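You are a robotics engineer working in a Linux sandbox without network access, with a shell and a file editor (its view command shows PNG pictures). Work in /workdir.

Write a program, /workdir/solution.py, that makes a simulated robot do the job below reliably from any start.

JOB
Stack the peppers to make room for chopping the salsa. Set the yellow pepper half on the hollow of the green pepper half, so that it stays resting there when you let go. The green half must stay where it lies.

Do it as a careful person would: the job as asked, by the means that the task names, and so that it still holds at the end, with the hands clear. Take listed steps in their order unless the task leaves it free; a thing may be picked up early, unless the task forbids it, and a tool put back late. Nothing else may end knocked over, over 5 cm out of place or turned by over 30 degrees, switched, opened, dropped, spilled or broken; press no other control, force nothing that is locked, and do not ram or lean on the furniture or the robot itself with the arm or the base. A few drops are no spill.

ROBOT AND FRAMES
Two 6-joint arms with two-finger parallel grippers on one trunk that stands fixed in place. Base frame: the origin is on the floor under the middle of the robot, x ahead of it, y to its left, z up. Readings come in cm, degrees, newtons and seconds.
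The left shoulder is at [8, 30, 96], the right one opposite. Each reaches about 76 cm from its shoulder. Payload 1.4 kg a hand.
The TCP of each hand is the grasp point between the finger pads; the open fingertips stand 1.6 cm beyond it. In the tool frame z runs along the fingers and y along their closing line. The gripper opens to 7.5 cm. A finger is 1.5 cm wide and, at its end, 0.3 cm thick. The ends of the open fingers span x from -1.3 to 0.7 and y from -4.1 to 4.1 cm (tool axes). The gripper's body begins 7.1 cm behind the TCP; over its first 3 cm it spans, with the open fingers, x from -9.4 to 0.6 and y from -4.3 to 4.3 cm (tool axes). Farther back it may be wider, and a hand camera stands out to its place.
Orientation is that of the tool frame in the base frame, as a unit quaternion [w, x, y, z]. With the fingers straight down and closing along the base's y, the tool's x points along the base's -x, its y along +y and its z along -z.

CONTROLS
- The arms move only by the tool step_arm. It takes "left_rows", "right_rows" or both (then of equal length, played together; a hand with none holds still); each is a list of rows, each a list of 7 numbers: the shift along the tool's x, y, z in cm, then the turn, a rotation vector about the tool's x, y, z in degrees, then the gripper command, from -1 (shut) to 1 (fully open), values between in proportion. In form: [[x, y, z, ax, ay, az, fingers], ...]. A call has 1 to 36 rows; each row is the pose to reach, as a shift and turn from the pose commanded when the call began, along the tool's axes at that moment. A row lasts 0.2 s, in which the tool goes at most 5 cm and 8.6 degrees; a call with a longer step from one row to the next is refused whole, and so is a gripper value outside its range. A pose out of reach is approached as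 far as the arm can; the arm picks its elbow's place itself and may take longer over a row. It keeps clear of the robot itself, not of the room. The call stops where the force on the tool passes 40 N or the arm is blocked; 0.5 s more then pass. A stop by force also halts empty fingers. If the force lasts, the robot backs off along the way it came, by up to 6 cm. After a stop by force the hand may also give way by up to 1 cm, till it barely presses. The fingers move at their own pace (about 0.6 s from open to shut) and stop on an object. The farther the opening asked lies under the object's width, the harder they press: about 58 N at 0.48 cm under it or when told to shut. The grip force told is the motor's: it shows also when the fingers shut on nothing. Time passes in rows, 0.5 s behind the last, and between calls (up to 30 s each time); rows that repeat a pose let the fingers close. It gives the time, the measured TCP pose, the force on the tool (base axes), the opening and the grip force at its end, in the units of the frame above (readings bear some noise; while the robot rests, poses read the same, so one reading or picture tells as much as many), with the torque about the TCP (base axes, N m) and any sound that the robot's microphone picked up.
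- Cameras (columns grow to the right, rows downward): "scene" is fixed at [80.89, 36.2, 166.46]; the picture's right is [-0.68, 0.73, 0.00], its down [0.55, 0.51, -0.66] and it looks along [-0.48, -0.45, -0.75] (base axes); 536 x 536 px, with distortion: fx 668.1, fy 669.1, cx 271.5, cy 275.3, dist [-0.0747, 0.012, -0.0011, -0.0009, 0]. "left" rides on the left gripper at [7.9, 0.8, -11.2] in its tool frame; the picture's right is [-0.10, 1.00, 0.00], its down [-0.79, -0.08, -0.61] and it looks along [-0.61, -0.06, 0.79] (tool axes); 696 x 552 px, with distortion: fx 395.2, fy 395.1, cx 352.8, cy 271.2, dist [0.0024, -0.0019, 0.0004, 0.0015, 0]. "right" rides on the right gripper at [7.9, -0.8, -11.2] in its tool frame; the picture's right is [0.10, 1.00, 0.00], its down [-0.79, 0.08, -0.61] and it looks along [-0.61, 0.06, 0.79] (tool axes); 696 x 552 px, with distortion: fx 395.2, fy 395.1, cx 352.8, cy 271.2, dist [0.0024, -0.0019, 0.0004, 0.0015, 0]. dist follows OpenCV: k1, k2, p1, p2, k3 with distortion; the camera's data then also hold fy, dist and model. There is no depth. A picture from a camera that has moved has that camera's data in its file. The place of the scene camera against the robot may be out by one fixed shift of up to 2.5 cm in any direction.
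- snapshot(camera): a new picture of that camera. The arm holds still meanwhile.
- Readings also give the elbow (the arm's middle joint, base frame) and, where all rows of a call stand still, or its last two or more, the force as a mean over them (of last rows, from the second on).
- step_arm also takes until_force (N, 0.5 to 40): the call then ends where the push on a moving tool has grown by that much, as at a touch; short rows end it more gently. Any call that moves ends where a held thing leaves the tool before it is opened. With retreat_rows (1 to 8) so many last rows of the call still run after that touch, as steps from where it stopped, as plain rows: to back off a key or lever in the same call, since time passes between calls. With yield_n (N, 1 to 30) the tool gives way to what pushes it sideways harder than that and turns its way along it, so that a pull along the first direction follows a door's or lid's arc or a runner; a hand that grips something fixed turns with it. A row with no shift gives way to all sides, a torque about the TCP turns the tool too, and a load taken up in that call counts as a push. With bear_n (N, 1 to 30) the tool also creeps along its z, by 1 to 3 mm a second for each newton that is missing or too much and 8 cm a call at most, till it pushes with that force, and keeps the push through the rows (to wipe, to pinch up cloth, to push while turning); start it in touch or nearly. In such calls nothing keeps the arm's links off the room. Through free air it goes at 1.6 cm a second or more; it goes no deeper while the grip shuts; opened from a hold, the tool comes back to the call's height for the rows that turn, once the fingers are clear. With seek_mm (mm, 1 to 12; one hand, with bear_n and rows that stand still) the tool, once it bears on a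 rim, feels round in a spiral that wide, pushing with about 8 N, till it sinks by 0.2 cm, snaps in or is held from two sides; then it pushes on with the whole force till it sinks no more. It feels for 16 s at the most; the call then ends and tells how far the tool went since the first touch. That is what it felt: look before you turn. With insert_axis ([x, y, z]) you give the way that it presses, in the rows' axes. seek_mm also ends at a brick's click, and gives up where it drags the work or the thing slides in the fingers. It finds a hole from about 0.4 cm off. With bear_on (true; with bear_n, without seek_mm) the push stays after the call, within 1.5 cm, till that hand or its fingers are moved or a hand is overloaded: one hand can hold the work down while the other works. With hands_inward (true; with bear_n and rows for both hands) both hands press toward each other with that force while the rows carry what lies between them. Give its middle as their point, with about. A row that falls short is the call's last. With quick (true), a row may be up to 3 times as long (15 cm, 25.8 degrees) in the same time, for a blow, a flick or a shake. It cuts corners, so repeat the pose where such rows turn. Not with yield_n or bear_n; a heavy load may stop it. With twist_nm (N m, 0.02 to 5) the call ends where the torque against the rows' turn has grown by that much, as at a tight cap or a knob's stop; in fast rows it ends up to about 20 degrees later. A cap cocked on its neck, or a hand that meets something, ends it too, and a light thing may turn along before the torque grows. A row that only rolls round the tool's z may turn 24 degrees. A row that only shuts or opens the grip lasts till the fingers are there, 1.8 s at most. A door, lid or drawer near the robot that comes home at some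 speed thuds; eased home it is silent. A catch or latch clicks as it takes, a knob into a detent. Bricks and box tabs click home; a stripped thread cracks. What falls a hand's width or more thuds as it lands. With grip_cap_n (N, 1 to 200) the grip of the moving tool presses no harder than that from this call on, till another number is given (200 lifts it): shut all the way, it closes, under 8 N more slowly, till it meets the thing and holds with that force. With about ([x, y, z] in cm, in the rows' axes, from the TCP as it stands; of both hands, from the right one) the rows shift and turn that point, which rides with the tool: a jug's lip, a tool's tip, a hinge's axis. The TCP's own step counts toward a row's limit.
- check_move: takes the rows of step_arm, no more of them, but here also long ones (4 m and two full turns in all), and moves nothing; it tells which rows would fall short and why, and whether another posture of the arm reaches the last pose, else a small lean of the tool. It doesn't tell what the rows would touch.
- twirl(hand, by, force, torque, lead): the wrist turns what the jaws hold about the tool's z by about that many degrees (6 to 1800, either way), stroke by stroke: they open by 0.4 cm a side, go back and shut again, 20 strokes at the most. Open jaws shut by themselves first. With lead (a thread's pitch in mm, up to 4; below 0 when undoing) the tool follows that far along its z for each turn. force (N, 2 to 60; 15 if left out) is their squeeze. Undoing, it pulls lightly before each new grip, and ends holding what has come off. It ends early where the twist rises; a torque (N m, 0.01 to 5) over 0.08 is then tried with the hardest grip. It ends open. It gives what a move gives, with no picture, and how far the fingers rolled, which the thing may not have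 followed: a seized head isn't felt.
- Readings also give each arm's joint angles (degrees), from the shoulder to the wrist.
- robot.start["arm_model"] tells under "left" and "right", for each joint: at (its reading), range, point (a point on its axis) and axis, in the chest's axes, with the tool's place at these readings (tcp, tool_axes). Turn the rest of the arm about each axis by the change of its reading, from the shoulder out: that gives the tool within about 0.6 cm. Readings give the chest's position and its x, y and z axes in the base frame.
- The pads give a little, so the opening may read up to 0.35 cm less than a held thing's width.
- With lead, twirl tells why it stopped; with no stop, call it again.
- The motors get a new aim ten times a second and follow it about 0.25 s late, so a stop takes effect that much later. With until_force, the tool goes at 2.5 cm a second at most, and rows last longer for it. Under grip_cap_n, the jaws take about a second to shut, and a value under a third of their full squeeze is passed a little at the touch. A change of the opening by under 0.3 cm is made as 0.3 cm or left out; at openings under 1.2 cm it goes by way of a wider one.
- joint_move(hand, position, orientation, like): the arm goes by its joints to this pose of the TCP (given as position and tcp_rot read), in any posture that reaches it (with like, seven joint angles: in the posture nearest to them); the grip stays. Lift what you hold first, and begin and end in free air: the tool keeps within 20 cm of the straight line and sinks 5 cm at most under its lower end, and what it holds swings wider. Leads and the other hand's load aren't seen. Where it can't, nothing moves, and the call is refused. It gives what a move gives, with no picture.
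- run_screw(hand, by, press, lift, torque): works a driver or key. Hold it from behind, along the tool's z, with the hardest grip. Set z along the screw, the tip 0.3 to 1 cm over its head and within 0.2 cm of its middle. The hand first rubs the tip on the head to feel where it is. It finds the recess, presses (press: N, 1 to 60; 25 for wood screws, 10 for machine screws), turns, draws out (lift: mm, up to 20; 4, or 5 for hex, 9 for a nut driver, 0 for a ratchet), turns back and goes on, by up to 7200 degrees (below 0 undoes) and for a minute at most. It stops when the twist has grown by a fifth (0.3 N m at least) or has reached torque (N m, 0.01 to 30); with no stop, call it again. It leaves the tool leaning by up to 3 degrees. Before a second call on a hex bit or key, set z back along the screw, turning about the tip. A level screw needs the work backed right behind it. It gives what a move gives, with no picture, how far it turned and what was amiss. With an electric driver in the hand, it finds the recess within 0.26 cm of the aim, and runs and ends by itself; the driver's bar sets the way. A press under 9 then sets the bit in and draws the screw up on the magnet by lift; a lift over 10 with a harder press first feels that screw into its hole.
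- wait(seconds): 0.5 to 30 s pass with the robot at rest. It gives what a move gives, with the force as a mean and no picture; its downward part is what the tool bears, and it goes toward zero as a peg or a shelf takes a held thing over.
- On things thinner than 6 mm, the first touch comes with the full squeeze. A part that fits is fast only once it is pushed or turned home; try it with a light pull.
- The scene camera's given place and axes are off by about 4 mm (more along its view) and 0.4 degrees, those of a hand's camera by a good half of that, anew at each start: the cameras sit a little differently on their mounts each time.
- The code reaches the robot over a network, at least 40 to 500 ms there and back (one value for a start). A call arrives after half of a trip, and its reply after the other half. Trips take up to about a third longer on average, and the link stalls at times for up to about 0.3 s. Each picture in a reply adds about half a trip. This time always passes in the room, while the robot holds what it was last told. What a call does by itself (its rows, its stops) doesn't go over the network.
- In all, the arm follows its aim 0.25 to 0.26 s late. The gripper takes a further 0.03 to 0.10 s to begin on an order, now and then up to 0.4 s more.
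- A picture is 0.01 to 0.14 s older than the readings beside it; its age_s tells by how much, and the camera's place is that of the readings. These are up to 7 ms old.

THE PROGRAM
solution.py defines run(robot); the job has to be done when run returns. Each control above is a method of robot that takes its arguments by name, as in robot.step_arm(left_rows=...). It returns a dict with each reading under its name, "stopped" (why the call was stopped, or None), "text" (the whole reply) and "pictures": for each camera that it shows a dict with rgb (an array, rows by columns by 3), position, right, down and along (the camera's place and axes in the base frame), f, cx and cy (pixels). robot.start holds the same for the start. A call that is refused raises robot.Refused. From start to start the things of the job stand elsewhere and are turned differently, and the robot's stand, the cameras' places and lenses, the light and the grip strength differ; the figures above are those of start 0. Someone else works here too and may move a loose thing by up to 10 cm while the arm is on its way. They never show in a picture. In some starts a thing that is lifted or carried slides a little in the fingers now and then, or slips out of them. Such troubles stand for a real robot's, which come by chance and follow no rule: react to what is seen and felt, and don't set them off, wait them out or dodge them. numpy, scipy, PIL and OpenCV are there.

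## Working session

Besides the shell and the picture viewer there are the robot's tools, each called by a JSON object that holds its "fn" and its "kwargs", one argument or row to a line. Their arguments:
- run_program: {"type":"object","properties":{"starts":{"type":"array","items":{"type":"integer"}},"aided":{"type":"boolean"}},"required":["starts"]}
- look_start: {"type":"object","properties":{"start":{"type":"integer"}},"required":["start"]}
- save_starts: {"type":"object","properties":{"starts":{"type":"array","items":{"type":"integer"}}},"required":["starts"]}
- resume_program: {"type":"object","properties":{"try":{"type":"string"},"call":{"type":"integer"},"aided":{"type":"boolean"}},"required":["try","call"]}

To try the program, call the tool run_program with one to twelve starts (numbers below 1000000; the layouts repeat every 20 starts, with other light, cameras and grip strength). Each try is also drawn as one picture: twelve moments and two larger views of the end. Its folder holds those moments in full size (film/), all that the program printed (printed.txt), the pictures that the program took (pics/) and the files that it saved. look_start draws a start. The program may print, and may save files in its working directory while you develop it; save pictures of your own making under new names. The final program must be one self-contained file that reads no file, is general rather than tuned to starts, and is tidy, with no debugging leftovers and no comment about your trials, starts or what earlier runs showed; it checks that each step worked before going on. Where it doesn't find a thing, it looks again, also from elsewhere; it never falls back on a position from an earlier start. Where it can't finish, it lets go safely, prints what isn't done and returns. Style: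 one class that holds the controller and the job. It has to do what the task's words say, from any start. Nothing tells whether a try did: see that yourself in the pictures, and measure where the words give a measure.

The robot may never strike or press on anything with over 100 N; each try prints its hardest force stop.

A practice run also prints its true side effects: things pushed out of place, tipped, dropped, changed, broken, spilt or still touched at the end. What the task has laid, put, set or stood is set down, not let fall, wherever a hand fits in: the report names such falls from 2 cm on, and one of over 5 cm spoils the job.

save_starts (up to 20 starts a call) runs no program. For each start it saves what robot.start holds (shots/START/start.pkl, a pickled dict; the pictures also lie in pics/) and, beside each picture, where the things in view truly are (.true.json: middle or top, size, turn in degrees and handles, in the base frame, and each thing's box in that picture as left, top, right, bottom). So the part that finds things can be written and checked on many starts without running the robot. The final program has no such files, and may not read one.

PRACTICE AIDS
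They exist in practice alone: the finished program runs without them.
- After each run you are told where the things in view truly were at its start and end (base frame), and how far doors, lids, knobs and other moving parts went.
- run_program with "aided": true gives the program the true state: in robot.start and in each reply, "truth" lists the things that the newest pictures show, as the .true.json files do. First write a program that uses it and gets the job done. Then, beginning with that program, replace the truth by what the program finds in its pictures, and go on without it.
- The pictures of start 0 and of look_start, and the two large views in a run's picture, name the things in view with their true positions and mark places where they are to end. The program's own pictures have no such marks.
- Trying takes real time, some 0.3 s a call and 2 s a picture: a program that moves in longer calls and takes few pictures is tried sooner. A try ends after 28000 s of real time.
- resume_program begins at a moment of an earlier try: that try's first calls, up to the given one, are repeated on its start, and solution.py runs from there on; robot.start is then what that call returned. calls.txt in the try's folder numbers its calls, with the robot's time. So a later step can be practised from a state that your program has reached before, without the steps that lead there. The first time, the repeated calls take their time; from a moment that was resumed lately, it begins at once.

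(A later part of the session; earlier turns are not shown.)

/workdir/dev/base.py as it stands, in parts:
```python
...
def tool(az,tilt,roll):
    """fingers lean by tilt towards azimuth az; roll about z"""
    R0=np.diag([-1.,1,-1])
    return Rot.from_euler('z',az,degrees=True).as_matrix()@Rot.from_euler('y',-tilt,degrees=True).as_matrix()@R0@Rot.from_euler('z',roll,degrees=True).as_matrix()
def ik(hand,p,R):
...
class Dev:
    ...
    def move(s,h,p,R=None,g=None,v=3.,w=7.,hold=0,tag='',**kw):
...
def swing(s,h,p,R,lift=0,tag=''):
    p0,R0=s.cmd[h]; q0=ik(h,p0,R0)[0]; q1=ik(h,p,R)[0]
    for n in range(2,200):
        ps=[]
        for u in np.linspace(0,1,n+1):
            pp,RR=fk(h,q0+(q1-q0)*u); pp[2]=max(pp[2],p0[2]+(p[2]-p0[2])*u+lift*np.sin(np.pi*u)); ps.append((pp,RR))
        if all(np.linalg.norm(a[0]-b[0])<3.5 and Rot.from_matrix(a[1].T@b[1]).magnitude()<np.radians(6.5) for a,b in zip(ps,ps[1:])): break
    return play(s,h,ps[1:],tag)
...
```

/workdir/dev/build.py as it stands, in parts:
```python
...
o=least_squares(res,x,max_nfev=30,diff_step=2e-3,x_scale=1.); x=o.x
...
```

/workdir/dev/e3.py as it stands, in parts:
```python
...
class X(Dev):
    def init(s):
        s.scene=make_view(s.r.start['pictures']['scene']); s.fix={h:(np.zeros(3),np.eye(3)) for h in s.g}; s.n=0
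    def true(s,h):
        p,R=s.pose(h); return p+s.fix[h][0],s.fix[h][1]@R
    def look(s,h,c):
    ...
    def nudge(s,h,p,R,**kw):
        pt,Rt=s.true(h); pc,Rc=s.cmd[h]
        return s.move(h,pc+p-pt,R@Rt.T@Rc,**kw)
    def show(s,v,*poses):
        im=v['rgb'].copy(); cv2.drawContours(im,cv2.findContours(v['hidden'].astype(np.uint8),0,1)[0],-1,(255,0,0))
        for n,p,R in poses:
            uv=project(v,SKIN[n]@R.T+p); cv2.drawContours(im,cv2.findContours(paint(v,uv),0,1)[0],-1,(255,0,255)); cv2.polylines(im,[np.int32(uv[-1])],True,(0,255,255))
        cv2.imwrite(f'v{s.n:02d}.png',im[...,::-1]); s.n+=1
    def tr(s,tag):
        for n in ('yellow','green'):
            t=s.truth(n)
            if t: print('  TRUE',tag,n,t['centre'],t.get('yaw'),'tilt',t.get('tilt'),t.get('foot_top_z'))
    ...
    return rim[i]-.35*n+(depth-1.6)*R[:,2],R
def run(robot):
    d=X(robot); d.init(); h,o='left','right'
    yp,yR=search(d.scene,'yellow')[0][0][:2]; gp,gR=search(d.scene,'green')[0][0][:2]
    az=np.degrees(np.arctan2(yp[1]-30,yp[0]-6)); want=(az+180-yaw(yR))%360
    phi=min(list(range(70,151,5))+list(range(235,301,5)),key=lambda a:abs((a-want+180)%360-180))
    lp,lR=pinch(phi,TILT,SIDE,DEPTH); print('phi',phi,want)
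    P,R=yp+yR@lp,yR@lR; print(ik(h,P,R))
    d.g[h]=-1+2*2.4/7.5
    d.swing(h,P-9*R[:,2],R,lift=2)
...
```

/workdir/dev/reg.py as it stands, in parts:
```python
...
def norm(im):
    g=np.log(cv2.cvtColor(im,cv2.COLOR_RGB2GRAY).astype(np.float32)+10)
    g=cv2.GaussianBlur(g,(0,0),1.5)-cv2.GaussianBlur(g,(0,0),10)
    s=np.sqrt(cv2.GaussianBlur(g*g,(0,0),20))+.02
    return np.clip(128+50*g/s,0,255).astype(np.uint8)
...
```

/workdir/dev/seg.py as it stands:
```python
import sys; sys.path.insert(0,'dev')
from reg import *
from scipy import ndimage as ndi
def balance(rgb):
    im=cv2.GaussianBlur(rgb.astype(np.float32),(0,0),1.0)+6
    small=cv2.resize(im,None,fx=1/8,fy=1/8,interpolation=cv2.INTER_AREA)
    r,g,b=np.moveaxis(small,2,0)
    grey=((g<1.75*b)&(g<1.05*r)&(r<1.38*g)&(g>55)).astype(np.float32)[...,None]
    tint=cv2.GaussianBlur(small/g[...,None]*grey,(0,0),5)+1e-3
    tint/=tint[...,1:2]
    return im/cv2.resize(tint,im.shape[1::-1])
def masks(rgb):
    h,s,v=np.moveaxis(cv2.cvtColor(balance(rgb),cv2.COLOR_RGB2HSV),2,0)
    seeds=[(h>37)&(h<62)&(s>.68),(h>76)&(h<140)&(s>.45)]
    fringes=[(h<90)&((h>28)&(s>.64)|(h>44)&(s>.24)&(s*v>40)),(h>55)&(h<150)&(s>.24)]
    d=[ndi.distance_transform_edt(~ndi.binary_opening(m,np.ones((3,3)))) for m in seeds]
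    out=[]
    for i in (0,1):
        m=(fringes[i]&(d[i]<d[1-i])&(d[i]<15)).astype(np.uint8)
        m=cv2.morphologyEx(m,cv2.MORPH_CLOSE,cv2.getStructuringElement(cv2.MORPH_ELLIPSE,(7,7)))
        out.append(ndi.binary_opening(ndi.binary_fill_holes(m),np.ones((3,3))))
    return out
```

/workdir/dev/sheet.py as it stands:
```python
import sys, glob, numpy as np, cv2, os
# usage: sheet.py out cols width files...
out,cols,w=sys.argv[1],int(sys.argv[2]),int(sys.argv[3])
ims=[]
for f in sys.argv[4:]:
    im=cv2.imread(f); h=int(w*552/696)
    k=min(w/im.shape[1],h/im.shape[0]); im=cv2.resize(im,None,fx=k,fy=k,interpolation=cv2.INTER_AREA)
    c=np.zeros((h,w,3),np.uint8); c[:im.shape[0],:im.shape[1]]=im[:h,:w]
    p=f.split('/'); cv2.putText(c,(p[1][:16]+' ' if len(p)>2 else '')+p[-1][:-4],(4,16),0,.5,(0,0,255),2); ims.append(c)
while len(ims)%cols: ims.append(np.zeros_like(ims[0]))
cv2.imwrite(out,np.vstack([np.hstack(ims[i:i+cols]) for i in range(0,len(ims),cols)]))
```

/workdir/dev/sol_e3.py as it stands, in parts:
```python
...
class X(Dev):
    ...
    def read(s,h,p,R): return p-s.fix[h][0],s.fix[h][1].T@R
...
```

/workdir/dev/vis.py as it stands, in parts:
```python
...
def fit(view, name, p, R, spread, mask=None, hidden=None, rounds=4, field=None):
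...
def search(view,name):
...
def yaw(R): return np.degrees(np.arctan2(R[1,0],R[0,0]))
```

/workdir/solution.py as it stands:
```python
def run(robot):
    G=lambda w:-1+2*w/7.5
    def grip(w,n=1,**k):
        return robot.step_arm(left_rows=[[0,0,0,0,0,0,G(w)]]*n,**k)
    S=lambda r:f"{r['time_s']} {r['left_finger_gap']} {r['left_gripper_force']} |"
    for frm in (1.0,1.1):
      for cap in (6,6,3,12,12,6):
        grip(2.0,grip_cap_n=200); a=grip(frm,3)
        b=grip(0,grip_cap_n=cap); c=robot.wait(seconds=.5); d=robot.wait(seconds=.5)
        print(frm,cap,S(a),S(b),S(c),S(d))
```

```bash
cd /workdir && cat dev/views.py dev/build.py | head -90; python3 - <<'E'
import sys,pickle,cv2,numpy as np
exec(open('dev/vis.py').read())
st,log=pickle.load(open('runs/005_start9/log.pkl','rb'))
ims=[]
for tag,rep in log[:8]:
    if 'pictures' in rep and 'left' in rep['pictures']:
        ims.append(rep['pictures']['left']['rgb'])
print(len(ims))
im=np.hstack([cv2.resize(i[80:340,300:540],None,fx=2.5,fy=2.5,interpolation=cv2.INTER_CUBIC) for i in ims[:3]])
cv2.imwrite('dev/o.png',im[...,::-1])
E
```

```text
import sys; sys.path.insert(0,'dev')
from reg import *
sift=cv2.SIFT_create(); out=[]
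for run,tagw,c in (('003_start8','yellow',[42.6,5.7]),('004_start8','green',[44,-7.8])):
    start,log=pickle.load(open(f'runs/{run}/log.pkl','rb'))
    sc=start['pictures']['scene']
    a,X,_=rect(sc,c); ka,da=sift.detectAndCompute(norm(a),None)
    for tag,rep in log:
        if tag!=tagw: continue
        for cam,p in rep.get('pictures',{}).items():
            b,_,uv=rect(p,c); kb,db=sift.detectAndCompute(norm(b),None)
            m=[x[0] for x in cv2.BFMatcher().knnMatch(db,da,k=2) if x[0].distance<.8*x[1].distance]
            pa=np.float32([ka[x.trainIdx].pt for x in m]); pb=np.float32([kb[x.queryIdx].pt for x in m])
            obj=np.c_[c[0]-20+pa[:,0]*.06,c[1]-20+pa[:,1]*.06,np.full(len(pa),90.)]
            img=proj(p,np.c_[c[0]-20+pb[:,0]*.06,c[1]-20+pb[:,1]*.06,np.full(len(pa),90.)])
            H,inl=cv2.findHomography(pb,pa,cv2.RANSAC,2.); inl=inl.ravel()>0
            R0=axes(p); ok,rv,tv=cv2.solvePnP(obj[inl],img[inl],K(p),p['dist'],cv2.Rodrigues(R0)[0],(-R0@p['position']).reshape(3,1),True)
            R=cv2.Rodrigues(rv)[0]; t=-R.T@tv.ravel()
            e=Rot.from_matrix(R.T@R0).as_rotvec(degrees=True)
            v=t-[*c,92]
            print(tag,cam,inl.sum(),'dpos',t-p['position'],'drot',e,'elev',round(np.degrees(np.arcsin(v[2]/np.linalg.norm(v)))),'az',round(np.degrees(np.arctan2(v[1],v[0]))))
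            q=dict(p); q.update(position=t,right=R[0],down=R[1],along=R[2]); out.append((tag,q))
    out.append((tagw,sc))
pickle.dump(out,open('dev/views8.pkl','wb'))
for name,c,z in (('yellow',[42.6,5.7],92),('green',[44,-7.8],92.3)):
    ims=[]
    for tag,p in out:
        if tag!=name: continue
        u=proj(p,np.array([*c,z])); r=5.5*p['f']/np.linalg.norm(p['position']-[*c,z])
        M=np.array([[1,0,r-u[0]],[0,1,r-u[1]]])*(130/r)
        ims.append(cv2.warpAffine(p['rgb'],M,(260,260),flags=cv2.INTER_CUBIC)[::-1,::-1])
    ims=ims[:28]
    while len(ims)%7: ims.append(ims[0]*0)
    cv2.imwrite(f'dev/v_{name}.png',np.vstack([np.hstack(ims[i:i+7]) for i in range(0,len(ims),7)])[...,::-1])
import sys; sys.path.insert(0,'dev')
from seg import *
from scipy.optimize import least_squares
from scipy.interpolate import CubicSpline
V=pickle.load(open('dev/views8.pkl','rb'))
N=24; M=72
A=np.arange(M)*2*np.pi/M
def ring(v,n=None):
    v=np.asarray(v); n=len(v); return CubicSpline(np.arange(n+1)*2*np.pi/n,np.r_[v,v[0]],bc_type='periodic')(A)
T=np.array([.03,.08,.15,.25,.4,.55,.7,.85,.95,1.])
def surface(rim,top,belly,foot):
    # radius over sqrt(height): foot at 0.15, belly at .6, rim at 1
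    r=CubicSpline(np.sqrt([0,.15,.6,1]),[0*A,ring(foot),ring(belly),ring(rim)])(np.sqrt(T))
    return np.stack([r*np.cos(A),r*np.sin(A),T[:,None]*ring(top)],-1)
def sd(pts,rings):
    a=rings[:,None]; e=np.roll(rings,-1,1)[:,None]-a; d=pts[None,:,None]-a
    t=np.clip((d*e).sum(-1)/(e*e).sum(-1),0,1); q=d-t[...,None]*e; D=np.sqrt((q*q).sum(-1)).min(-1)
    y0=a[...,1]; y1=y0+e[...,1]; py=pts[None,:,None,1]
    cross=((y0>py)!=(y1>py))&(d[...,0]<e[...,0]*d[...,1]/(e[...,1]+1e-9))
    return np.where(cross.sum(-1)%2==1,-D,D).min(0)
name=sys.argv[1]
c,yaw={'yellow':([42.6,5.7],-174),'green':([44,-7.8],171)}[name]
c=np.array([c[0]+.55,c[1]+.5,90]); Rz=Rot.from_euler('z',yaw,degrees=True).as_matrix()
data=[]
for t,p in V:
    if t!=name or p['f']>400: continue
    m=masks(p['rgb']); me=m[name=='green']; oth=ndi.binary_dilation(m[name!='green'],iterations=4)
    lab,n=ndi.label(me); u=proj(p,c+[0,0,2]).astype(int); me=lab==lab[u[1],u[0]]
    cs=max(cv2.findContours(me.astype(np.uint8),cv2.RETR_EXTERNAL,cv2.CHAIN_APPROX_NONE)[0],key=len)[:,0]
    cs=cs[::max(1,len(cs)//70)]; cs=cs[~oth[cs[:,1],cs[:,0]]]
    data.append((p,cs.astype(float),np.linalg.norm(p['position']-c-[0,0,2])/p['f']))
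def unpack(x): return x[:24],x[24:36],x[36:60],x[60:72]
def res(x):
    S=surface(*unpack(x))@Rz.T+c
    r=[(sd(cs,proj(p,S))+.5)*k for p,cs,k in data]
    sm=[(v-(np.roll(v,1)+np.roll(v,-1))/2)*w for v,w in zip(unpack(x),(.15,.4,.6,.8))]
    a,b,cc,d=unpack(x); sm+=[.12*(cc-.95*a),.3*(d-.68*cc[::2])]
    r=np.concatenate(r); r=np.sign(r)*.05*np.sqrt(2*(np.sqrt(1+(r/.05)**2)-1))
    return np.concatenate([r]+[.6*z for z in sm])
x=np.r_[np.full(24,3.5),np.full(12,2.9 if name=='yellow' else 3.3),np.full(24,3.3),np.full(12,2.)]
x0=pickle.load(open(f'dev/model_{name}.pkl','rb')); x0[:24]=np.maximum(x0[:24],2.4); x[:36]=x0[:36]; x[36:60]=x0[:24]*.95; x[60:]=x0[:24:2]*.65
o=least_squares(res,x,max_nfev=30,diff_step=2e-3,x_scale=1.); x=o.x
print(name,np.percentile(abs(o.fun),[50,90,99]))
S=surface(*unpack(x)); P=S.reshape(-1,3); print(P.min(0),P.max(0),P.max(0)-P.min(0))
for v in unpack(x): print(v)
pickle.dump(x,open(f'dev/model_{name}.pkl','wb'))

ims=[]
for p,cs,k in data[::2][:12]:
    im=p['rgb'].copy(); uv=proj(p,S@Rz.T+c); m=np.zeros(im.shape[:2],np.uint8)
    for r in uv: cv2.fillPoly(m,[np.int32(r*16)],1,shift=4)
    cv2.drawContours(im,cv2.findContours(m,0,1)[0],-1,(255,0,255)); cv2.polylines(im,[np.int32(uv[-1])],True,(0,255,255))
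    for u in cs.astype(int): im[u[1],u[0]]=255
    u=uv.reshape(-1,2).mean(0); ims.append(cv2.warpAffine(im,np.array([[1.3,0,140-1.3*u[0]],[0,1.3,140-1.3*u[1]]]),(280,280)))
cv2.imwrite(f'dev/f_{name}.png',np.vstack([np.hstack(ims[:6]),np.hstack(ims[6:])])[...,::-1])
4
```

View /workdir/dev/f_yellow.png

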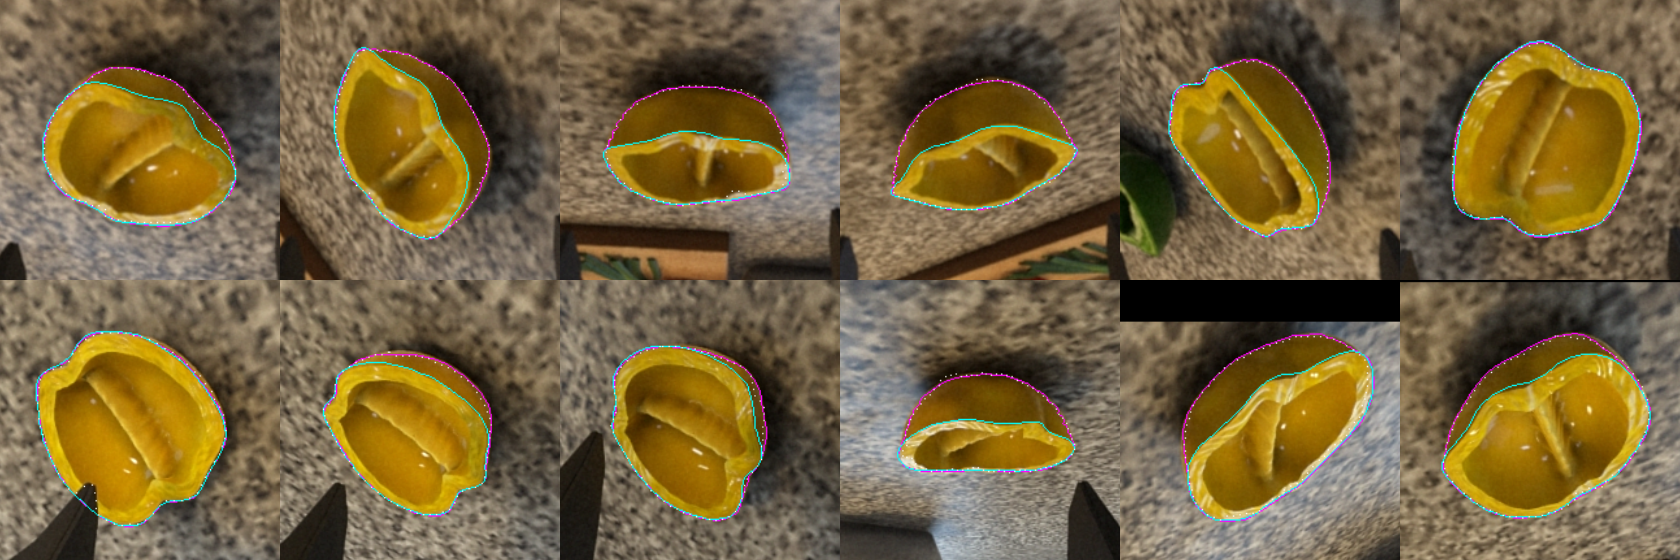

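```bash
cd /workdir && python3 - <<'E'
s=open('dev/e3.py').read()
open('dev/x.py','w').write(s[:s.index('def run(robot)')])
E
cat > dev/e4.py <<'E'
def run(robot):
    d=X(robot); d.init(); h,o='left','right'
    yp,yR=search(d.scene,'yellow')[0][0][:2]
    if MODE=='rib':
        R0=tool(90,TILT,90); lp=np.array([0,-1.75,1.0+1.6]); W=5.8
    else:
        R0=tool(90,TILT,0); lp=np.array([0,0,2.6]); W=7.5
    lR=R0
    P,R=yp+yR@lp,yR@lR; print(ik(h,P,R))
    d.g[h]=-1+2*W/7.5
    d.swing(h,P-9*R[:,2],R,lift=2)
    for back in (4,2.6,1.3,0,None):
        v=d.look(h,yp); yp,yR,iou,vis=fit(v,'yellow',yp,yR,[2,2,.5,0,0,20 if back==4 else 0]); d.show(v,('yellow',yp,yR)); print('yellow',yp,yaw(yR),iou,vis); d.tr('')
        P,R=yp+yR@lp,yR@lR
        print('off',R.T@(d.true(h)[0]-P))
        if back is None: break
        d.nudge(h,P-back*R[:,2],R,v=1,tag='in')
    d.move(h,*d.cmd[h],g=-1,grip_cap_n=CAP,tag='shut')
    d.move(h,*d.cmd[h],g=-1,hold=2,tag='shut')
    d.show(d.look(h,yp)); d.tr('shut')
    d.move(h,d.cmd[h][0]+[0,0,3],v=1,tag='lift')
    d.show(d.look(h,yp)); d.tr('lift')
    d.move(h,d.cmd[h][0]+[0,-6,0],v=1,tag='side')
    d.show(d.look(h,yp)); d.tr('side')
E
(echo "MODE='rib'; TILT=0; CAP=10"; cat dev/base.py dev/vis.py dev/x.py dev/e4.py) > solution.py
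```

```text
(no output)
```

{"fn": "run_program", "kwargs": {
  "starts": [9],
  "aided": true
}}

```text
start 9: the program crashed; ended at 0 s after 0 calls; force stops 0; side effects: none; picture: runs/015_start9/film.png
truly, at the start (base frame, cm): yellow pepper half middle [52.5, 27.4, 91.5], turned -78.0 degrees; green pepper half middle [43.8, 1.3, 91.8], turned -97.0 degrees; kitchen scale tare button middle [45.8, -73.1, 91.9], slid to -0.0 (shut 0.0, open 0.2); kitchen scale middle [54.0, -67.0, 90.9], turned -86.0 degrees; top pan unit pan drawer middle [54.6, -65.4, 77.0], slid to 0.0 (shut 0.0, open 47.5)
truly, at the end (base frame, cm): yellow pepper half middle [52.5, 27.4, 91.5], turned -78.0 degrees; green pepper half middle [43.8, 1.3, 91.8], turned -97.0 degrees; kitchen scale tare button middle [45.8, -73.1, 91.9], slid to -0.0 (shut 0.0, open 0.2); kitchen scale middle [54.0, -67.0, 90.9], turned -86.0 degrees; top pan unit pan drawer middle [54.6, -65.4, 77.0], slid to 0.0 (shut 0.0, open 47.5)
truly, parts that move: kitchen scale tare button slides from 0 (shut) to 2 (open) mm: -0 at the start, -0 to -0 on the way, -0 at the end; top pan unit pan drawer slides from 0 (shut) to 475 (open) mm: 0 at the start, 0 to 0 on the way, 0 at the end
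(array([-8.25, 47.97, 49.07, 82.96,  0.  , 69.07]), np.float64(49.19924076182058))
Traceback (most recent call last):
  File "solution.py", line 247, in run
    d.swing(h,P-9*R[:,2],R,lift=2)
    ~~~~~~~^^^^^^^^^^^^^^^^^^^^^^^
  File "solution.py", line 75, in swing
    pp,RR=fk(h,q0+(q1-q0)*u); pp[2]=max(pp[2],p0[2]+(p[2]-p0[2])*u+lift*np.sin(np.pi*u)); ps.append((pp,RR))
                   ~~^~~
TypeError: unsupported operand type(s) for -: 'NoneType' and 'float'
```

```bash
cd /workdir && (echo "MODE='out'; TILT=20; CAP=10"; cat dev/base.py dev/vis.py dev/x.py dev/e4.py) > solution.py
```

```text
(no output)
```

{"fn": "run_program", "kwargs": {
  "starts": [9],
  "aided": true
}}

```text
start 9: the program ran to its end; ended at 23 s after 17 calls; force stops 0; side effects: yellow pepper is still touched; picture: runs/016_start9/film.png
truly, at the start (base frame, cm): yellow pepper half middle [52.5, 27.4, 91.5], turned -78.0 degrees; green pepper half middle [43.8, 1.3, 91.8], turned -97.0 degrees; kitchen scale tare button middle [45.8, -73.1, 91.9], slid to -0.0 (shut 0.0, open 0.2); kitchen scale middle [54.0, -67.0, 90.9], turned -86.0 degrees; top pan unit pan drawer middle [54.6, -65.4, 77.0], slid to 0.0 (shut 0.0, open 47.5)
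truly, at the end (base frame, cm): yellow pepper half middle [52.3, 21.0, 94.2], turned -81.0 degrees; green pepper half middle [43.8, 1.3, 91.8], turned -97.0 degrees; spring onion middle [73.1, 11.7, 92.3], turned -162.0 degrees; tomato middle [75.8, 16.5, 93.9]; sea bream middle [76.2, 24.8, 92.0]; spring onion middle [73.5, 9.4, 92.2], turned -159.0 degrees; spring onion middle [74.7, 8.0, 92.2], turned -152.0 degrees; red pepper half middle [69.6, 1.5, 93.4], turned -87.0 degrees; sea bream middle [77.5, 34.0, 91.9]; baking dish middle [79.5, 29.6, 93.1], turned -82.0 degrees; stock cube middle [67.9, -4.4, 92.3], turned -90.0 degrees; chopping board middle [74.8, 0.0, 90.9], turned -78.0 degrees; top sea bream middle [83.7, 27.6, 92.8]; peeled onion middle [82.3, 6.9, 94.6], turned -90.0 degrees; paprika bowl middle [74.6, -4.3, 93.7], turned -90.0 degrees; lemon juice bottle middle [89.1, 17.6, 94.6], turned -79.0 degrees
truly, parts that move: kitchen scale tare button slides from 0 (shut) to 2 (open) mm: -0 at the start, -0 to -0 on the way, -0 at the end; top pan unit pan drawer slides from 0 (shut) to 475 (open) mm: 0 at the start, 0 to 0 on the way, 0 at the end
ok left 323 [-0.31  0.94 -0.24] [-1.02  0.59  1.14] tcp [52.56 27.91 94.33]
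yellow [53.13 28.02 89.59] -78.642383208819 0.9487320604546802 1.0
  TRUE  yellow [52.5, 27.4, 91.5] -78.0 tilt 0 [90.0, 93.1]
  TRUE  green [43.8, 1.3, 91.8] -97.0 tilt 0 [90.0, 93.6]
off [-0.19  0.   -2.21]
in left t 9.8 to [53.01 26.93 93.  ] err [0.05 0.07 0.66] [-0.02 -0.75  0.37] F [0.4, -0.3, 2.2] gap 7.49 0.2 q [4.6, 36.6, 0.0, 66.0, 57.4, 96.1, 13.3] None []
  look left 285 [-0.29  0.92 -0.24] [-0.95  0.6   1.1 ] tcp [52.77 27.92 93.42]
yellow [53.1  28.02 89.65] -78.642383208819 0.9559914951658843 0.9926423027166882
  TRUE  yellow [52.5, 27.4, 91.5] -78.0 tilt 0 [90.0, 93.1]
  TRUE  green [43.8, 1.3, 91.8] -97.0 tilt 0 [90.0, 93.6]
off [-0.07 -0.04 -1.21]
in left t 12.2 to [53.34 27.03 91.83] err [0.06 0.11 0.51] [ 0.12 -0.27 -0.03] F [3.8, -0.1, 1.9] gap 7.49 0.1 q [4.3, 38.1, 0.0, 66.5, 56.0, 95.8, 13.0] None []
  look left 219 [-0.31  0.74 -0.25] [-0.93  0.63  0.88] tcp [53.09 27.88 92.09]
yellow [53.39 27.99 89.34] -78.642383208819 0.962405422446406 0.9446667692781283
  TRUE  yellow [52.5, 27.4, 91.5] -78.0 tilt 0 [90.0, 93.1]
  TRUE  green [43.8, 1.3, 91.8] -97.0 tilt 0 [90.0, 93.6]
off [ 0.24 -0.04 -0.25]
shut left t 15.1 to [53.34 27.03 91.83] err [0.16 0.08 0.38] [ 0.15 -0.38 -0.14] F [-2.9, 0.4, 0.7] gap 6.24 8.4 q [4.3, 38.2, 0.0, 66.5, 55.6, 95.8, 13.0] None []
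shut left t 16.7 to [53.34 27.03 91.83] err [0.16 0.08 0.39] [ 0.13 -0.38 -0.03] F [-3.1, -0.5, 0.2] gap 6.24 8.4 q [4.3, 38.2, 0.0, 66.5, 55.6, 95.8, 13.0] None []
  look left 239 [-0.32  0.76 -0.25] [-0.96  0.69  0.86] tcp [53.18 27.87 91.97]
  TRUE shut yellow [52.6, 26.9, 91.5] -81.0 tilt 0 [90.0, 93.1]
  TRUE shut green [43.8, 1.3, 91.8] -97.0 tilt 0 [90.0, 93.6]
lift left t 19.2 to [53.34 27.03 94.83] err [-0.05  0.01  0.24] [ 0.13 -0.16 -0.14] F [-8.3, 0.8, -2.3] gap 6.24 8.9 q [4.4, 38.3, 0.0, 60.0, 62.4, 95.8, 13.0] None []
  look left 340 [-0.32  0.85 -0.24] [-0.91  0.63  0.97] tcp [52.97 27.89 94.83]
  TRUE lift yellow [52.4, 26.9, 94.4] -81.0 tilt 0 [92.8, 95.9]
  TRUE lift green [43.8, 1.3, 91.8] -97.0 tilt 0 [90.0, 93.6]
side left t 22.3 to [53.34 21.03 94.83] err [-0.08 -0.07  0.09] [-0.21  0.06 -0.31] F [-10.5, 3.8, -4.9] gap 6.24 8.0 q [11.7, 41.3, 0.0, 55.1, 65.2, 97.7, 19.9] None []
  look left 226 [-0.23  0.96 -0.28] [-0.77  0.72  1.1 ] tcp [53.03 21.92 94.64]
  TRUE side yellow [52.3, 21.0, 94.2] -81.0 tilt 1 [92.6, 95.8]
  TRUE side green [43.8, 1.3, 91.8] -97.0 tilt 0 [90.0, 93.6]
```

```bash
cd /workdir && cat > dev/t_reach.py <<'E'
import json,glob
exec(open('dev/base.py').read())
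def ok(h,P,R):
    try: q,d=ik(h,P,R)
    except Exception: return False
    return q is not None and d<50.5 and abs(q[3])<84 and abs(q[4])<80 and abs(q[5])<114
Z=lambda a:Rot.from_euler('z',a,degrees=True).as_matrix()
for s in range(20):
    T={}
    for f in glob.glob(f'shots/{s}/pics/*.true.json'):
        for t in json.load(open(f))['things']: T[t['name']]=t
    y,g=T['yellow pepper half'],T['green pepper half']
    out=[]
    for h in ('left','right'):
        best=None
        sh=np.array([6,30 if h=='left' else -30])
        for side in (0,180):
          for dy in (-15,-7,0,7):
            for lean in range(-40,66,5):
              for b in (-10,-5,0,5,10):
                cost=abs(lean-15)/15+abs(b)/3+abs(dy+3)/5
                if best and cost>=best[0]: continue
                R0=Rot.from_euler('y',b,degrees=True).as_matrix()@tool(90,lean,0)
                R=Z(y['yaw']+side+dy)@R0; P=np.array([*y['centre'][:2],92.3])
                if not(ok(h,P,R) and ok(h,P+[0,0,4],R)): continue
                G=np.array([*g['centre'][:2],95.3])
                if any(ok(h,G,Z(a)@R0) and ok(h,G+[0,0,3],Z(a)@R0) for a in range(0,360,10)): best=(round(cost,1),side,dy,lean,b)
        v=np.array(y['centre'][:2])-sh
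        out.append(f"{h} r={np.linalg.norm(v):.0f} rib-vs-radial={abs((y['yaw']-np.degrees(np.arctan2(v[1],v[0]))+90)%180-90):.0f} rg={np.linalg.norm(np.array(g['centre'][:2])-sh):.0f} {best}")
    print(s,y['centre'][:2],g['centre'][:2],' | '.join(out))
E
python3 dev/t_reach.py
```

```text
0 [50.3, 12.1] [52.2, -13.9] left r=48 rib-vs-radial=26 rg=64 (3.3, 0, 0, 55, 0) | right r=61 rib-vs-radial=40 rg=49 (3.5, 180, -7, 55, 0)
1 [53.6, 23.0] [45.3, -3.7] left r=48 rib-vs-radial=18 rg=52 (1.6, 180, 0, 30, 0) | right r=71 rib-vs-radial=38 rg=47 None
2 [59.3, 23.6] [57.1, 0.5] left r=54 rib-vs-radial=69 rg=59 (2.6, 0, 0, 45, 0) | right r=76 rib-vs-radial=17 rg=60 None
3 [67.0, 7.4] [54.4, -10.9] left r=65 rib-vs-radial=38 rg=63 (5.7, 0, -15, 65, 0) | right r=72 rib-vs-radial=90 rg=52 None
4 [53.6, 27.6] [51.4, 4.4] left r=48 rib-vs-radial=73 rg=52 (1.6, 180, 0, 30, 0) | right r=75 rib-vs-radial=20 rg=57 None
5 [49.9, 24.7] [42.4, -13.4] left r=44 rib-vs-radial=46 rg=57 (2.3, 0, 0, 40, 0) | right r=70 rib-vs-radial=76 rg=40 (5.3, 0, 7, 65, 0)
6 [42.1, 14.8] [50.8, -10.8] left r=39 rib-vs-radial=68 rg=61 (2.6, 0, 0, 45, 0) | right r=58 rib-vs-radial=38 rg=49 (3.3, 0, 0, 55, 0)
7 [50.8, 6.8] [48.7, -7.5] left r=50 rib-vs-radial=9 rg=57 (4.7, 0, 7, 55, 0) | right r=58 rib-vs-radial=57 rg=48 (2.5, 180, -7, 40, 0)
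8 [42.6, 5.7] [44.0, -7.8] left r=44 rib-vs-radial=40 rg=54 (1.6, 0, 0, 30, 0) | right r=51 rib-vs-radial=38 rg=44 (1.6, 180, 0, 30, 0)
9 [52.5, 27.4] [43.8, 1.3] left r=47 rib-vs-radial=75 rg=47 (0.9, 0, 0, 20, 0) | right r=74 rib-vs-radial=51 rg=49 None
10 [49.0, 8.3] [47.8, -17.4] left r=48 rib-vs-radial=48 rg=63 (2.9, 180, 0, 50, 0) | right r=58 rib-vs-radial=63 rg=44 (2.3, 180, 0, 40, 0)
11 [38.6, 9.4] [40.7, -2.1] left r=39 rib-vs-radial=8 rg=47 (0.9, 0, 0, 20, 0) | right r=51 rib-vs-radial=74 rg=45 (1.3, 180, 0, 25, 0)
12 [57.4, 0.7] [46.4, -3.3] left r=59 rib-vs-radial=47 rg=52 (2.9, 180, 0, 50, 0) | right r=60 rib-vs-radial=72 rg=48 (2.6, 180, 0, 45, 0)
13 [52.8, 4.8] [47.3, -10.7] left r=53 rib-vs-radial=63 rg=58 (2.3, 0, 0, 40, 0) | right r=58 rib-vs-radial=2 rg=46 None
14 [51.2, 9.0] [45.3, -18.6] left r=50 rib-vs-radial=59 rg=63 (2.9, 0, 0, 50, 0) | right r=60 rib-vs-radial=7 rg=41 None
15 [36.3, 13.4] [40.2, -8.6] left r=35 rib-vs-radial=26 rg=52 (1.6, 0, 0, 30, 0) | right r=53 rib-vs-radial=58 rg=40 (1.6, 180, 0, 30, 0)
16 [51.1, 10.7] [50.8, -19.3] left r=49 rib-vs-radial=82 rg=67 (3.6, 180, 0, 60, 0) | right r=61 rib-vs-radial=33 rg=46 (5.0, 180, 7, 60, 0)
17 [57.8, 15.0] [49.7, -11.1] left r=54 rib-vs-radial=85 rg=60 (2.6, 180, 0, 45, 0) | right r=69 rib-vs-radial=28 rg=48 None
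18 [63.2, 7.2] [50.2, -21.4] left r=62 rib-vs-radial=34 rg=68 (4.1, 0, -7, 65, 0) | right r=68 rib-vs-radial=89 rg=45 (3.6, 0, 0, 60, 0)
19 [48.1, 1.3] [43.8, -14.6] left r=51 rib-vs-radial=88 rg=58 (2.3, 180, 0, 40, 0) | right r=52 rib-vs-radial=21 rg=41 (3.3, 180, 0, 55, 0)
```

```bash
cd /workdir && python3 dev/sheet.py dev/s.png 4 480 runs/016_start9/v0*.png
```

```text
(no output)
```

View /workdir/dev/s.png

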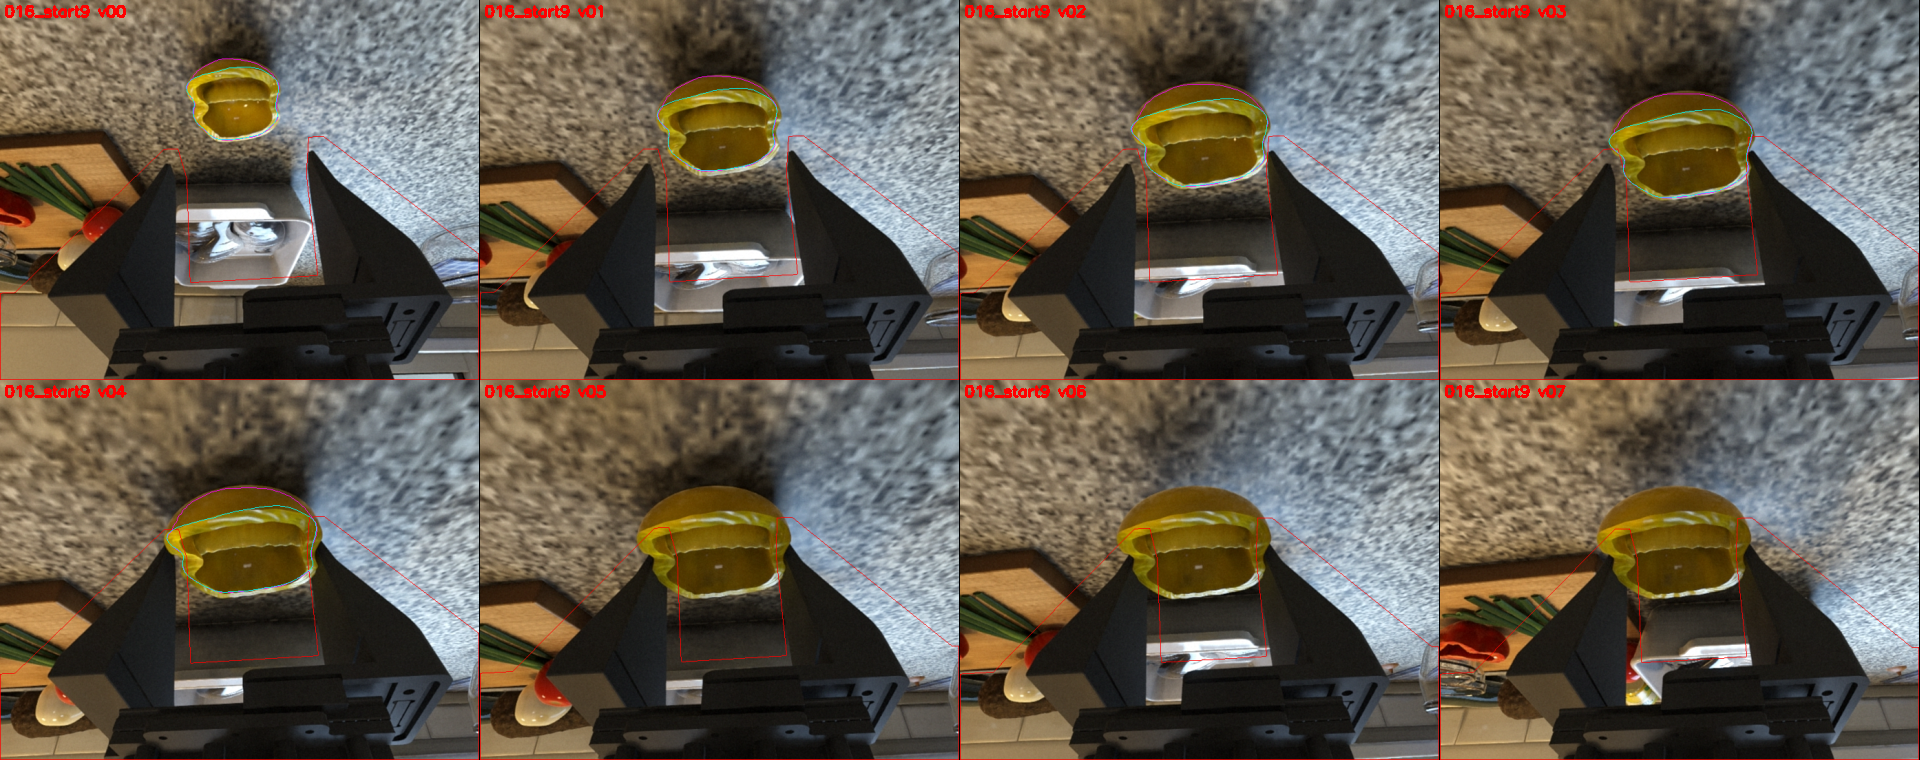

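```bash
cd /workdir && cat > dev/t_reach.py <<'E'
import json,glob,sys
exec(open('dev/base.py').read())
DM=float(sys.argv[2]) if len(sys.argv)>2 else 50.5
def ok(h,P,R):
    try: q,d=ik(h,P,R)
    except Exception: return False
    return q is not None and d<DM and abs(q[3])<84 and abs(q[4])<80 and abs(q[5])<114
Z=lambda a:Rot.from_euler('z',a,degrees=True).as_matrix()
LM=int(sys.argv[1])
for s in range(20):
    T={}
    for f in glob.glob(f'shots/{s}/pics/*.true.json'):
        for t in json.load(open(f))['things']: T[t['name']]=t
    y,g=T['yellow pepper half'],T['green pepper half']
    out=[]
    for h in ('left','right'):
        best=None; pick=None
        sh=np.array([6,30 if h=='left' else -30])
        for side in (0,180):
          for dy in (-15,-7,0,7):
            for lean in range(-30,LM+1,5):
              for b in (-10,-5,0,5,10):
                cost=abs(lean-15)/15+abs(b)/3+abs(dy+3)/5
                if best and cost>=best[0]: continue
                R0=Rot.from_euler('y',b,degrees=True).as_matrix()@tool(90,lean,0)
                R=Z(y['yaw']+side+dy)@R0; P=np.array([*y['centre'][:2],92.3])
                if not(ok(h,P,R) and ok(h,P+[0,0,4],R)): continue
                if not pick or cost<pick[0]: pick=(round(cost,1),dy,lean,b)
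                G=np.array([*g['centre'][:2],95.3])
                if any(ok(h,G,Z(a)@R0) and ok(h,G+[0,0,2],Z(a)@R0) for a in range(0,360,10)): best=(round(cost,1),dy,lean,b)
        v=np.array(y['centre'][:2])-sh
        out.append(f"{h[0]} r={np.linalg.norm(v):.0f} a={abs((y['yaw']-np.degrees(np.arctan2(v[1],v[0]))+90)%180-90):.0f} rg={np.linalg.norm(np.array(g['centre'][:2])-sh):.0f} direct {best} pick {pick}")
    print(s,' | '.join(out))
E
python3 dev/t_reach.py 45 > /tmp/a.txt & python3 dev/t_reach.py 35 > /tmp/b.txt; wait; cat /tmp/a.txt; echo; cat /tmp/b.txt; nproc
```

```text
0 l r=48 a=26 rg=64 direct None pick (1.3, 0, 25, 0) | r r=61 a=40 rg=49 direct (7.7, -15, 45, -10) pick (7.7, -15, 45, -10)
1 l r=48 a=18 rg=52 direct (1.6, 0, 30, 0) pick (1.6, 0, 30, 0) | r r=71 a=38 rg=47 direct None pick None
2 l r=54 a=69 rg=59 direct (2.3, 0, 40, 0) pick (1.6, 0, 30, 0) | r r=76 a=17 rg=60 direct None pick None
3 l r=65 a=38 rg=63 direct None pick None | r r=72 a=90 rg=52 direct None pick None
4 l r=48 a=73 rg=52 direct (1.6, 0, 30, 0) pick (0.6, 0, 15, 0) | r r=75 a=20 rg=57 direct None pick None
5 l r=44 a=46 rg=57 direct (1.9, 0, 35, 0) pick (0.6, 0, 15, 0) | r r=70 a=76 rg=40 direct None pick None
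6 l r=39 a=68 rg=61 direct (2.6, 0, 45, 0) pick (0.6, 0, 15, 0) | r r=58 a=38 rg=49 direct (5.6, 0, 40, 10) pick (5.6, 0, 40, 10)
7 l r=50 a=9 rg=57 direct (5.0, 7, 35, 5) pick (3.9, 0, 15, 10) | r r=58 a=57 rg=48 direct (2.5, -7, 40, 0) pick (2.5, -7, 40, 0)
8 l r=44 a=40 rg=54 direct (1.6, 0, 30, 0) pick (0.6, 0, 15, 0) | r r=51 a=38 rg=44 direct (1.6, 0, 30, 0) pick (1.6, 0, 30, 0)
9 l r=47 a=75 rg=47 direct (0.6, 0, 15, 0) pick (0.6, 0, 15, 0) | r r=74 a=51 rg=49 direct None pick None
10 l r=48 a=48 rg=63 direct None pick (0.9, 0, 20, 0) | r r=58 a=63 rg=44 direct (2.3, 0, 40, 0) pick (2.3, 0, 40, 0)
11 l r=39 a=8 rg=47 direct (0.6, 0, 15, 0) pick (0.6, 0, 15, 0) | r r=51 a=74 rg=45 direct (1.3, 0, 25, 0) pick (1.3, 0, 25, 0)
12 l r=59 a=47 rg=52 direct (4.3, 0, 45, -5) pick (4.3, 0, 45, -5) | r r=60 a=72 rg=48 direct (2.6, 0, 45, 0) pick (2.6, 0, 45, 0)
13 l r=53 a=63 rg=58 direct (2.3, 0, 40, 0) pick (1.6, 0, 30, 0) | r r=58 a=2 rg=46 direct None pick None
14 l r=50 a=59 rg=63 direct None pick (1.3, 0, 25, 0) | r r=60 a=7 rg=41 direct None pick None
15 l r=35 a=26 rg=52 direct (1.3, 0, 25, 0) pick (0.6, 0, 15, 0) | r r=53 a=58 rg=40 direct (1.6, 0, 30, 0) pick (1.6, 0, 30, 0)
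16 l r=49 a=82 rg=67 direct None pick (0.9, 0, 20, 0) | r r=61 a=33 rg=46 direct None pick None
17 l r=54 a=85 rg=60 direct (2.6, 0, 45, 0) pick (1.6, 0, 30, 0) | r r=69 a=28 rg=48 direct None pick None
18 l r=62 a=34 rg=68 direct None pick None | r r=68 a=89 rg=45 direct None pick None
19 l r=51 a=88 rg=58 direct (2.3, 0, 40, 0) pick (1.3, 0, 25, 0) | r r=52 a=21 rg=41 direct (3.9, 0, 40, 5) pick (3.9, 0, 40, 5)

0 l r=48 a=26 rg=64 direct None pick (1.3, 0, 25, 0) | r r=61 a=40 rg=49 direct None pick None
1 l r=48 a=18 rg=52 direct (1.6, 0, 30, 0) pick (1.6, 0, 30, 0) | r r=71 a=38 rg=47 direct None pick None
2 l r=54 a=69 rg=59 direct None pick (1.6, 0, 30, 0) | r r=76 a=17 rg=60 direct None pick None
3 l r=65 a=38 rg=63 direct None pick None | r r=72 a=90 rg=52 direct None pick None
4 l r=48 a=73 rg=52 direct (1.6, 0, 30, 0) pick (0.6, 0, 15, 0) | r r=75 a=20 rg=57 direct None pick None
5 l r=44 a=46 rg=57 direct (1.9, 0, 35, 0) pick (0.6, 0, 15, 0) | r r=70 a=76 rg=40 direct None pick None
6 l r=39 a=68 rg=61 direct None pick (0.6, 0, 15, 0) | r r=58 a=38 rg=49 direct (7.1, -7, -30, -10) pick (7.1, -7, -30, -10)
7 l r=50 a=9 rg=57 direct (5.0, 7, 35, 5) pick (3.9, 0, 15, 10) | r r=58 a=57 rg=48 direct (5.3, 0, 35, -10) pick (5.3, 0, 35, -10)
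8 l r=44 a=40 rg=54 direct (1.6, 0, 30, 0) pick (0.6, 0, 15, 0) | r r=51 a=38 rg=44 direct (1.6, 0, 30, 0) pick (1.6, 0, 30, 0)
9 l r=47 a=75 rg=47 direct (0.6, 0, 15, 0) pick (0.6, 0, 15, 0) | r r=74 a=51 rg=49 direct None pick None
10 l r=48 a=48 rg=63 direct None pick (0.9, 0, 20, 0) | r r=58 a=63 rg=44 direct (5.3, 0, 35, 10) pick (5.3, 0, 35, 10)
11 l r=39 a=8 rg=47 direct (0.6, 0, 15, 0) pick (0.6, 0, 15, 0) | r r=51 a=74 rg=45 direct (1.3, 0, 25, 0) pick (1.3, 0, 25, 0)
12 l r=59 a=47 rg=52 direct None pick None | r r=60 a=72 rg=48 direct None pick None
13 l r=53 a=63 rg=58 direct None pick (1.6, 0, 30, 0) | r r=58 a=2 rg=46 direct None pick None
14 l r=50 a=59 rg=63 direct None pick (1.3, 0, 25, 0) | r r=60 a=7 rg=41 direct None pick None
15 l r=35 a=26 rg=52 direct (1.3, 0, 25, 0) pick (0.6, 0, 15, 0) | r r=53 a=58 rg=40 direct (1.6, 0, 30, 0) pick (1.6, 0, 30, 0)
16 l r=49 a=82 rg=67 direct None pick (0.9, 0, 20, 0) | r r=61 a=33 rg=46 direct None pick None
17 l r=54 a=85 rg=60 direct None pick (1.6, 0, 30, 0) | r r=69 a=28 rg=48 direct None pick None
18 l r=62 a=34 rg=68 direct None pick None | r r=68 a=89 rg=45 direct None pick None
19 l r=51 a=88 rg=58 direct None pick (1.3, 0, 25, 0) | r r=52 a=21 rg=41 direct (4.6, 0, -20, -5) pick (4.6, 0, -20, -5)
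2
```

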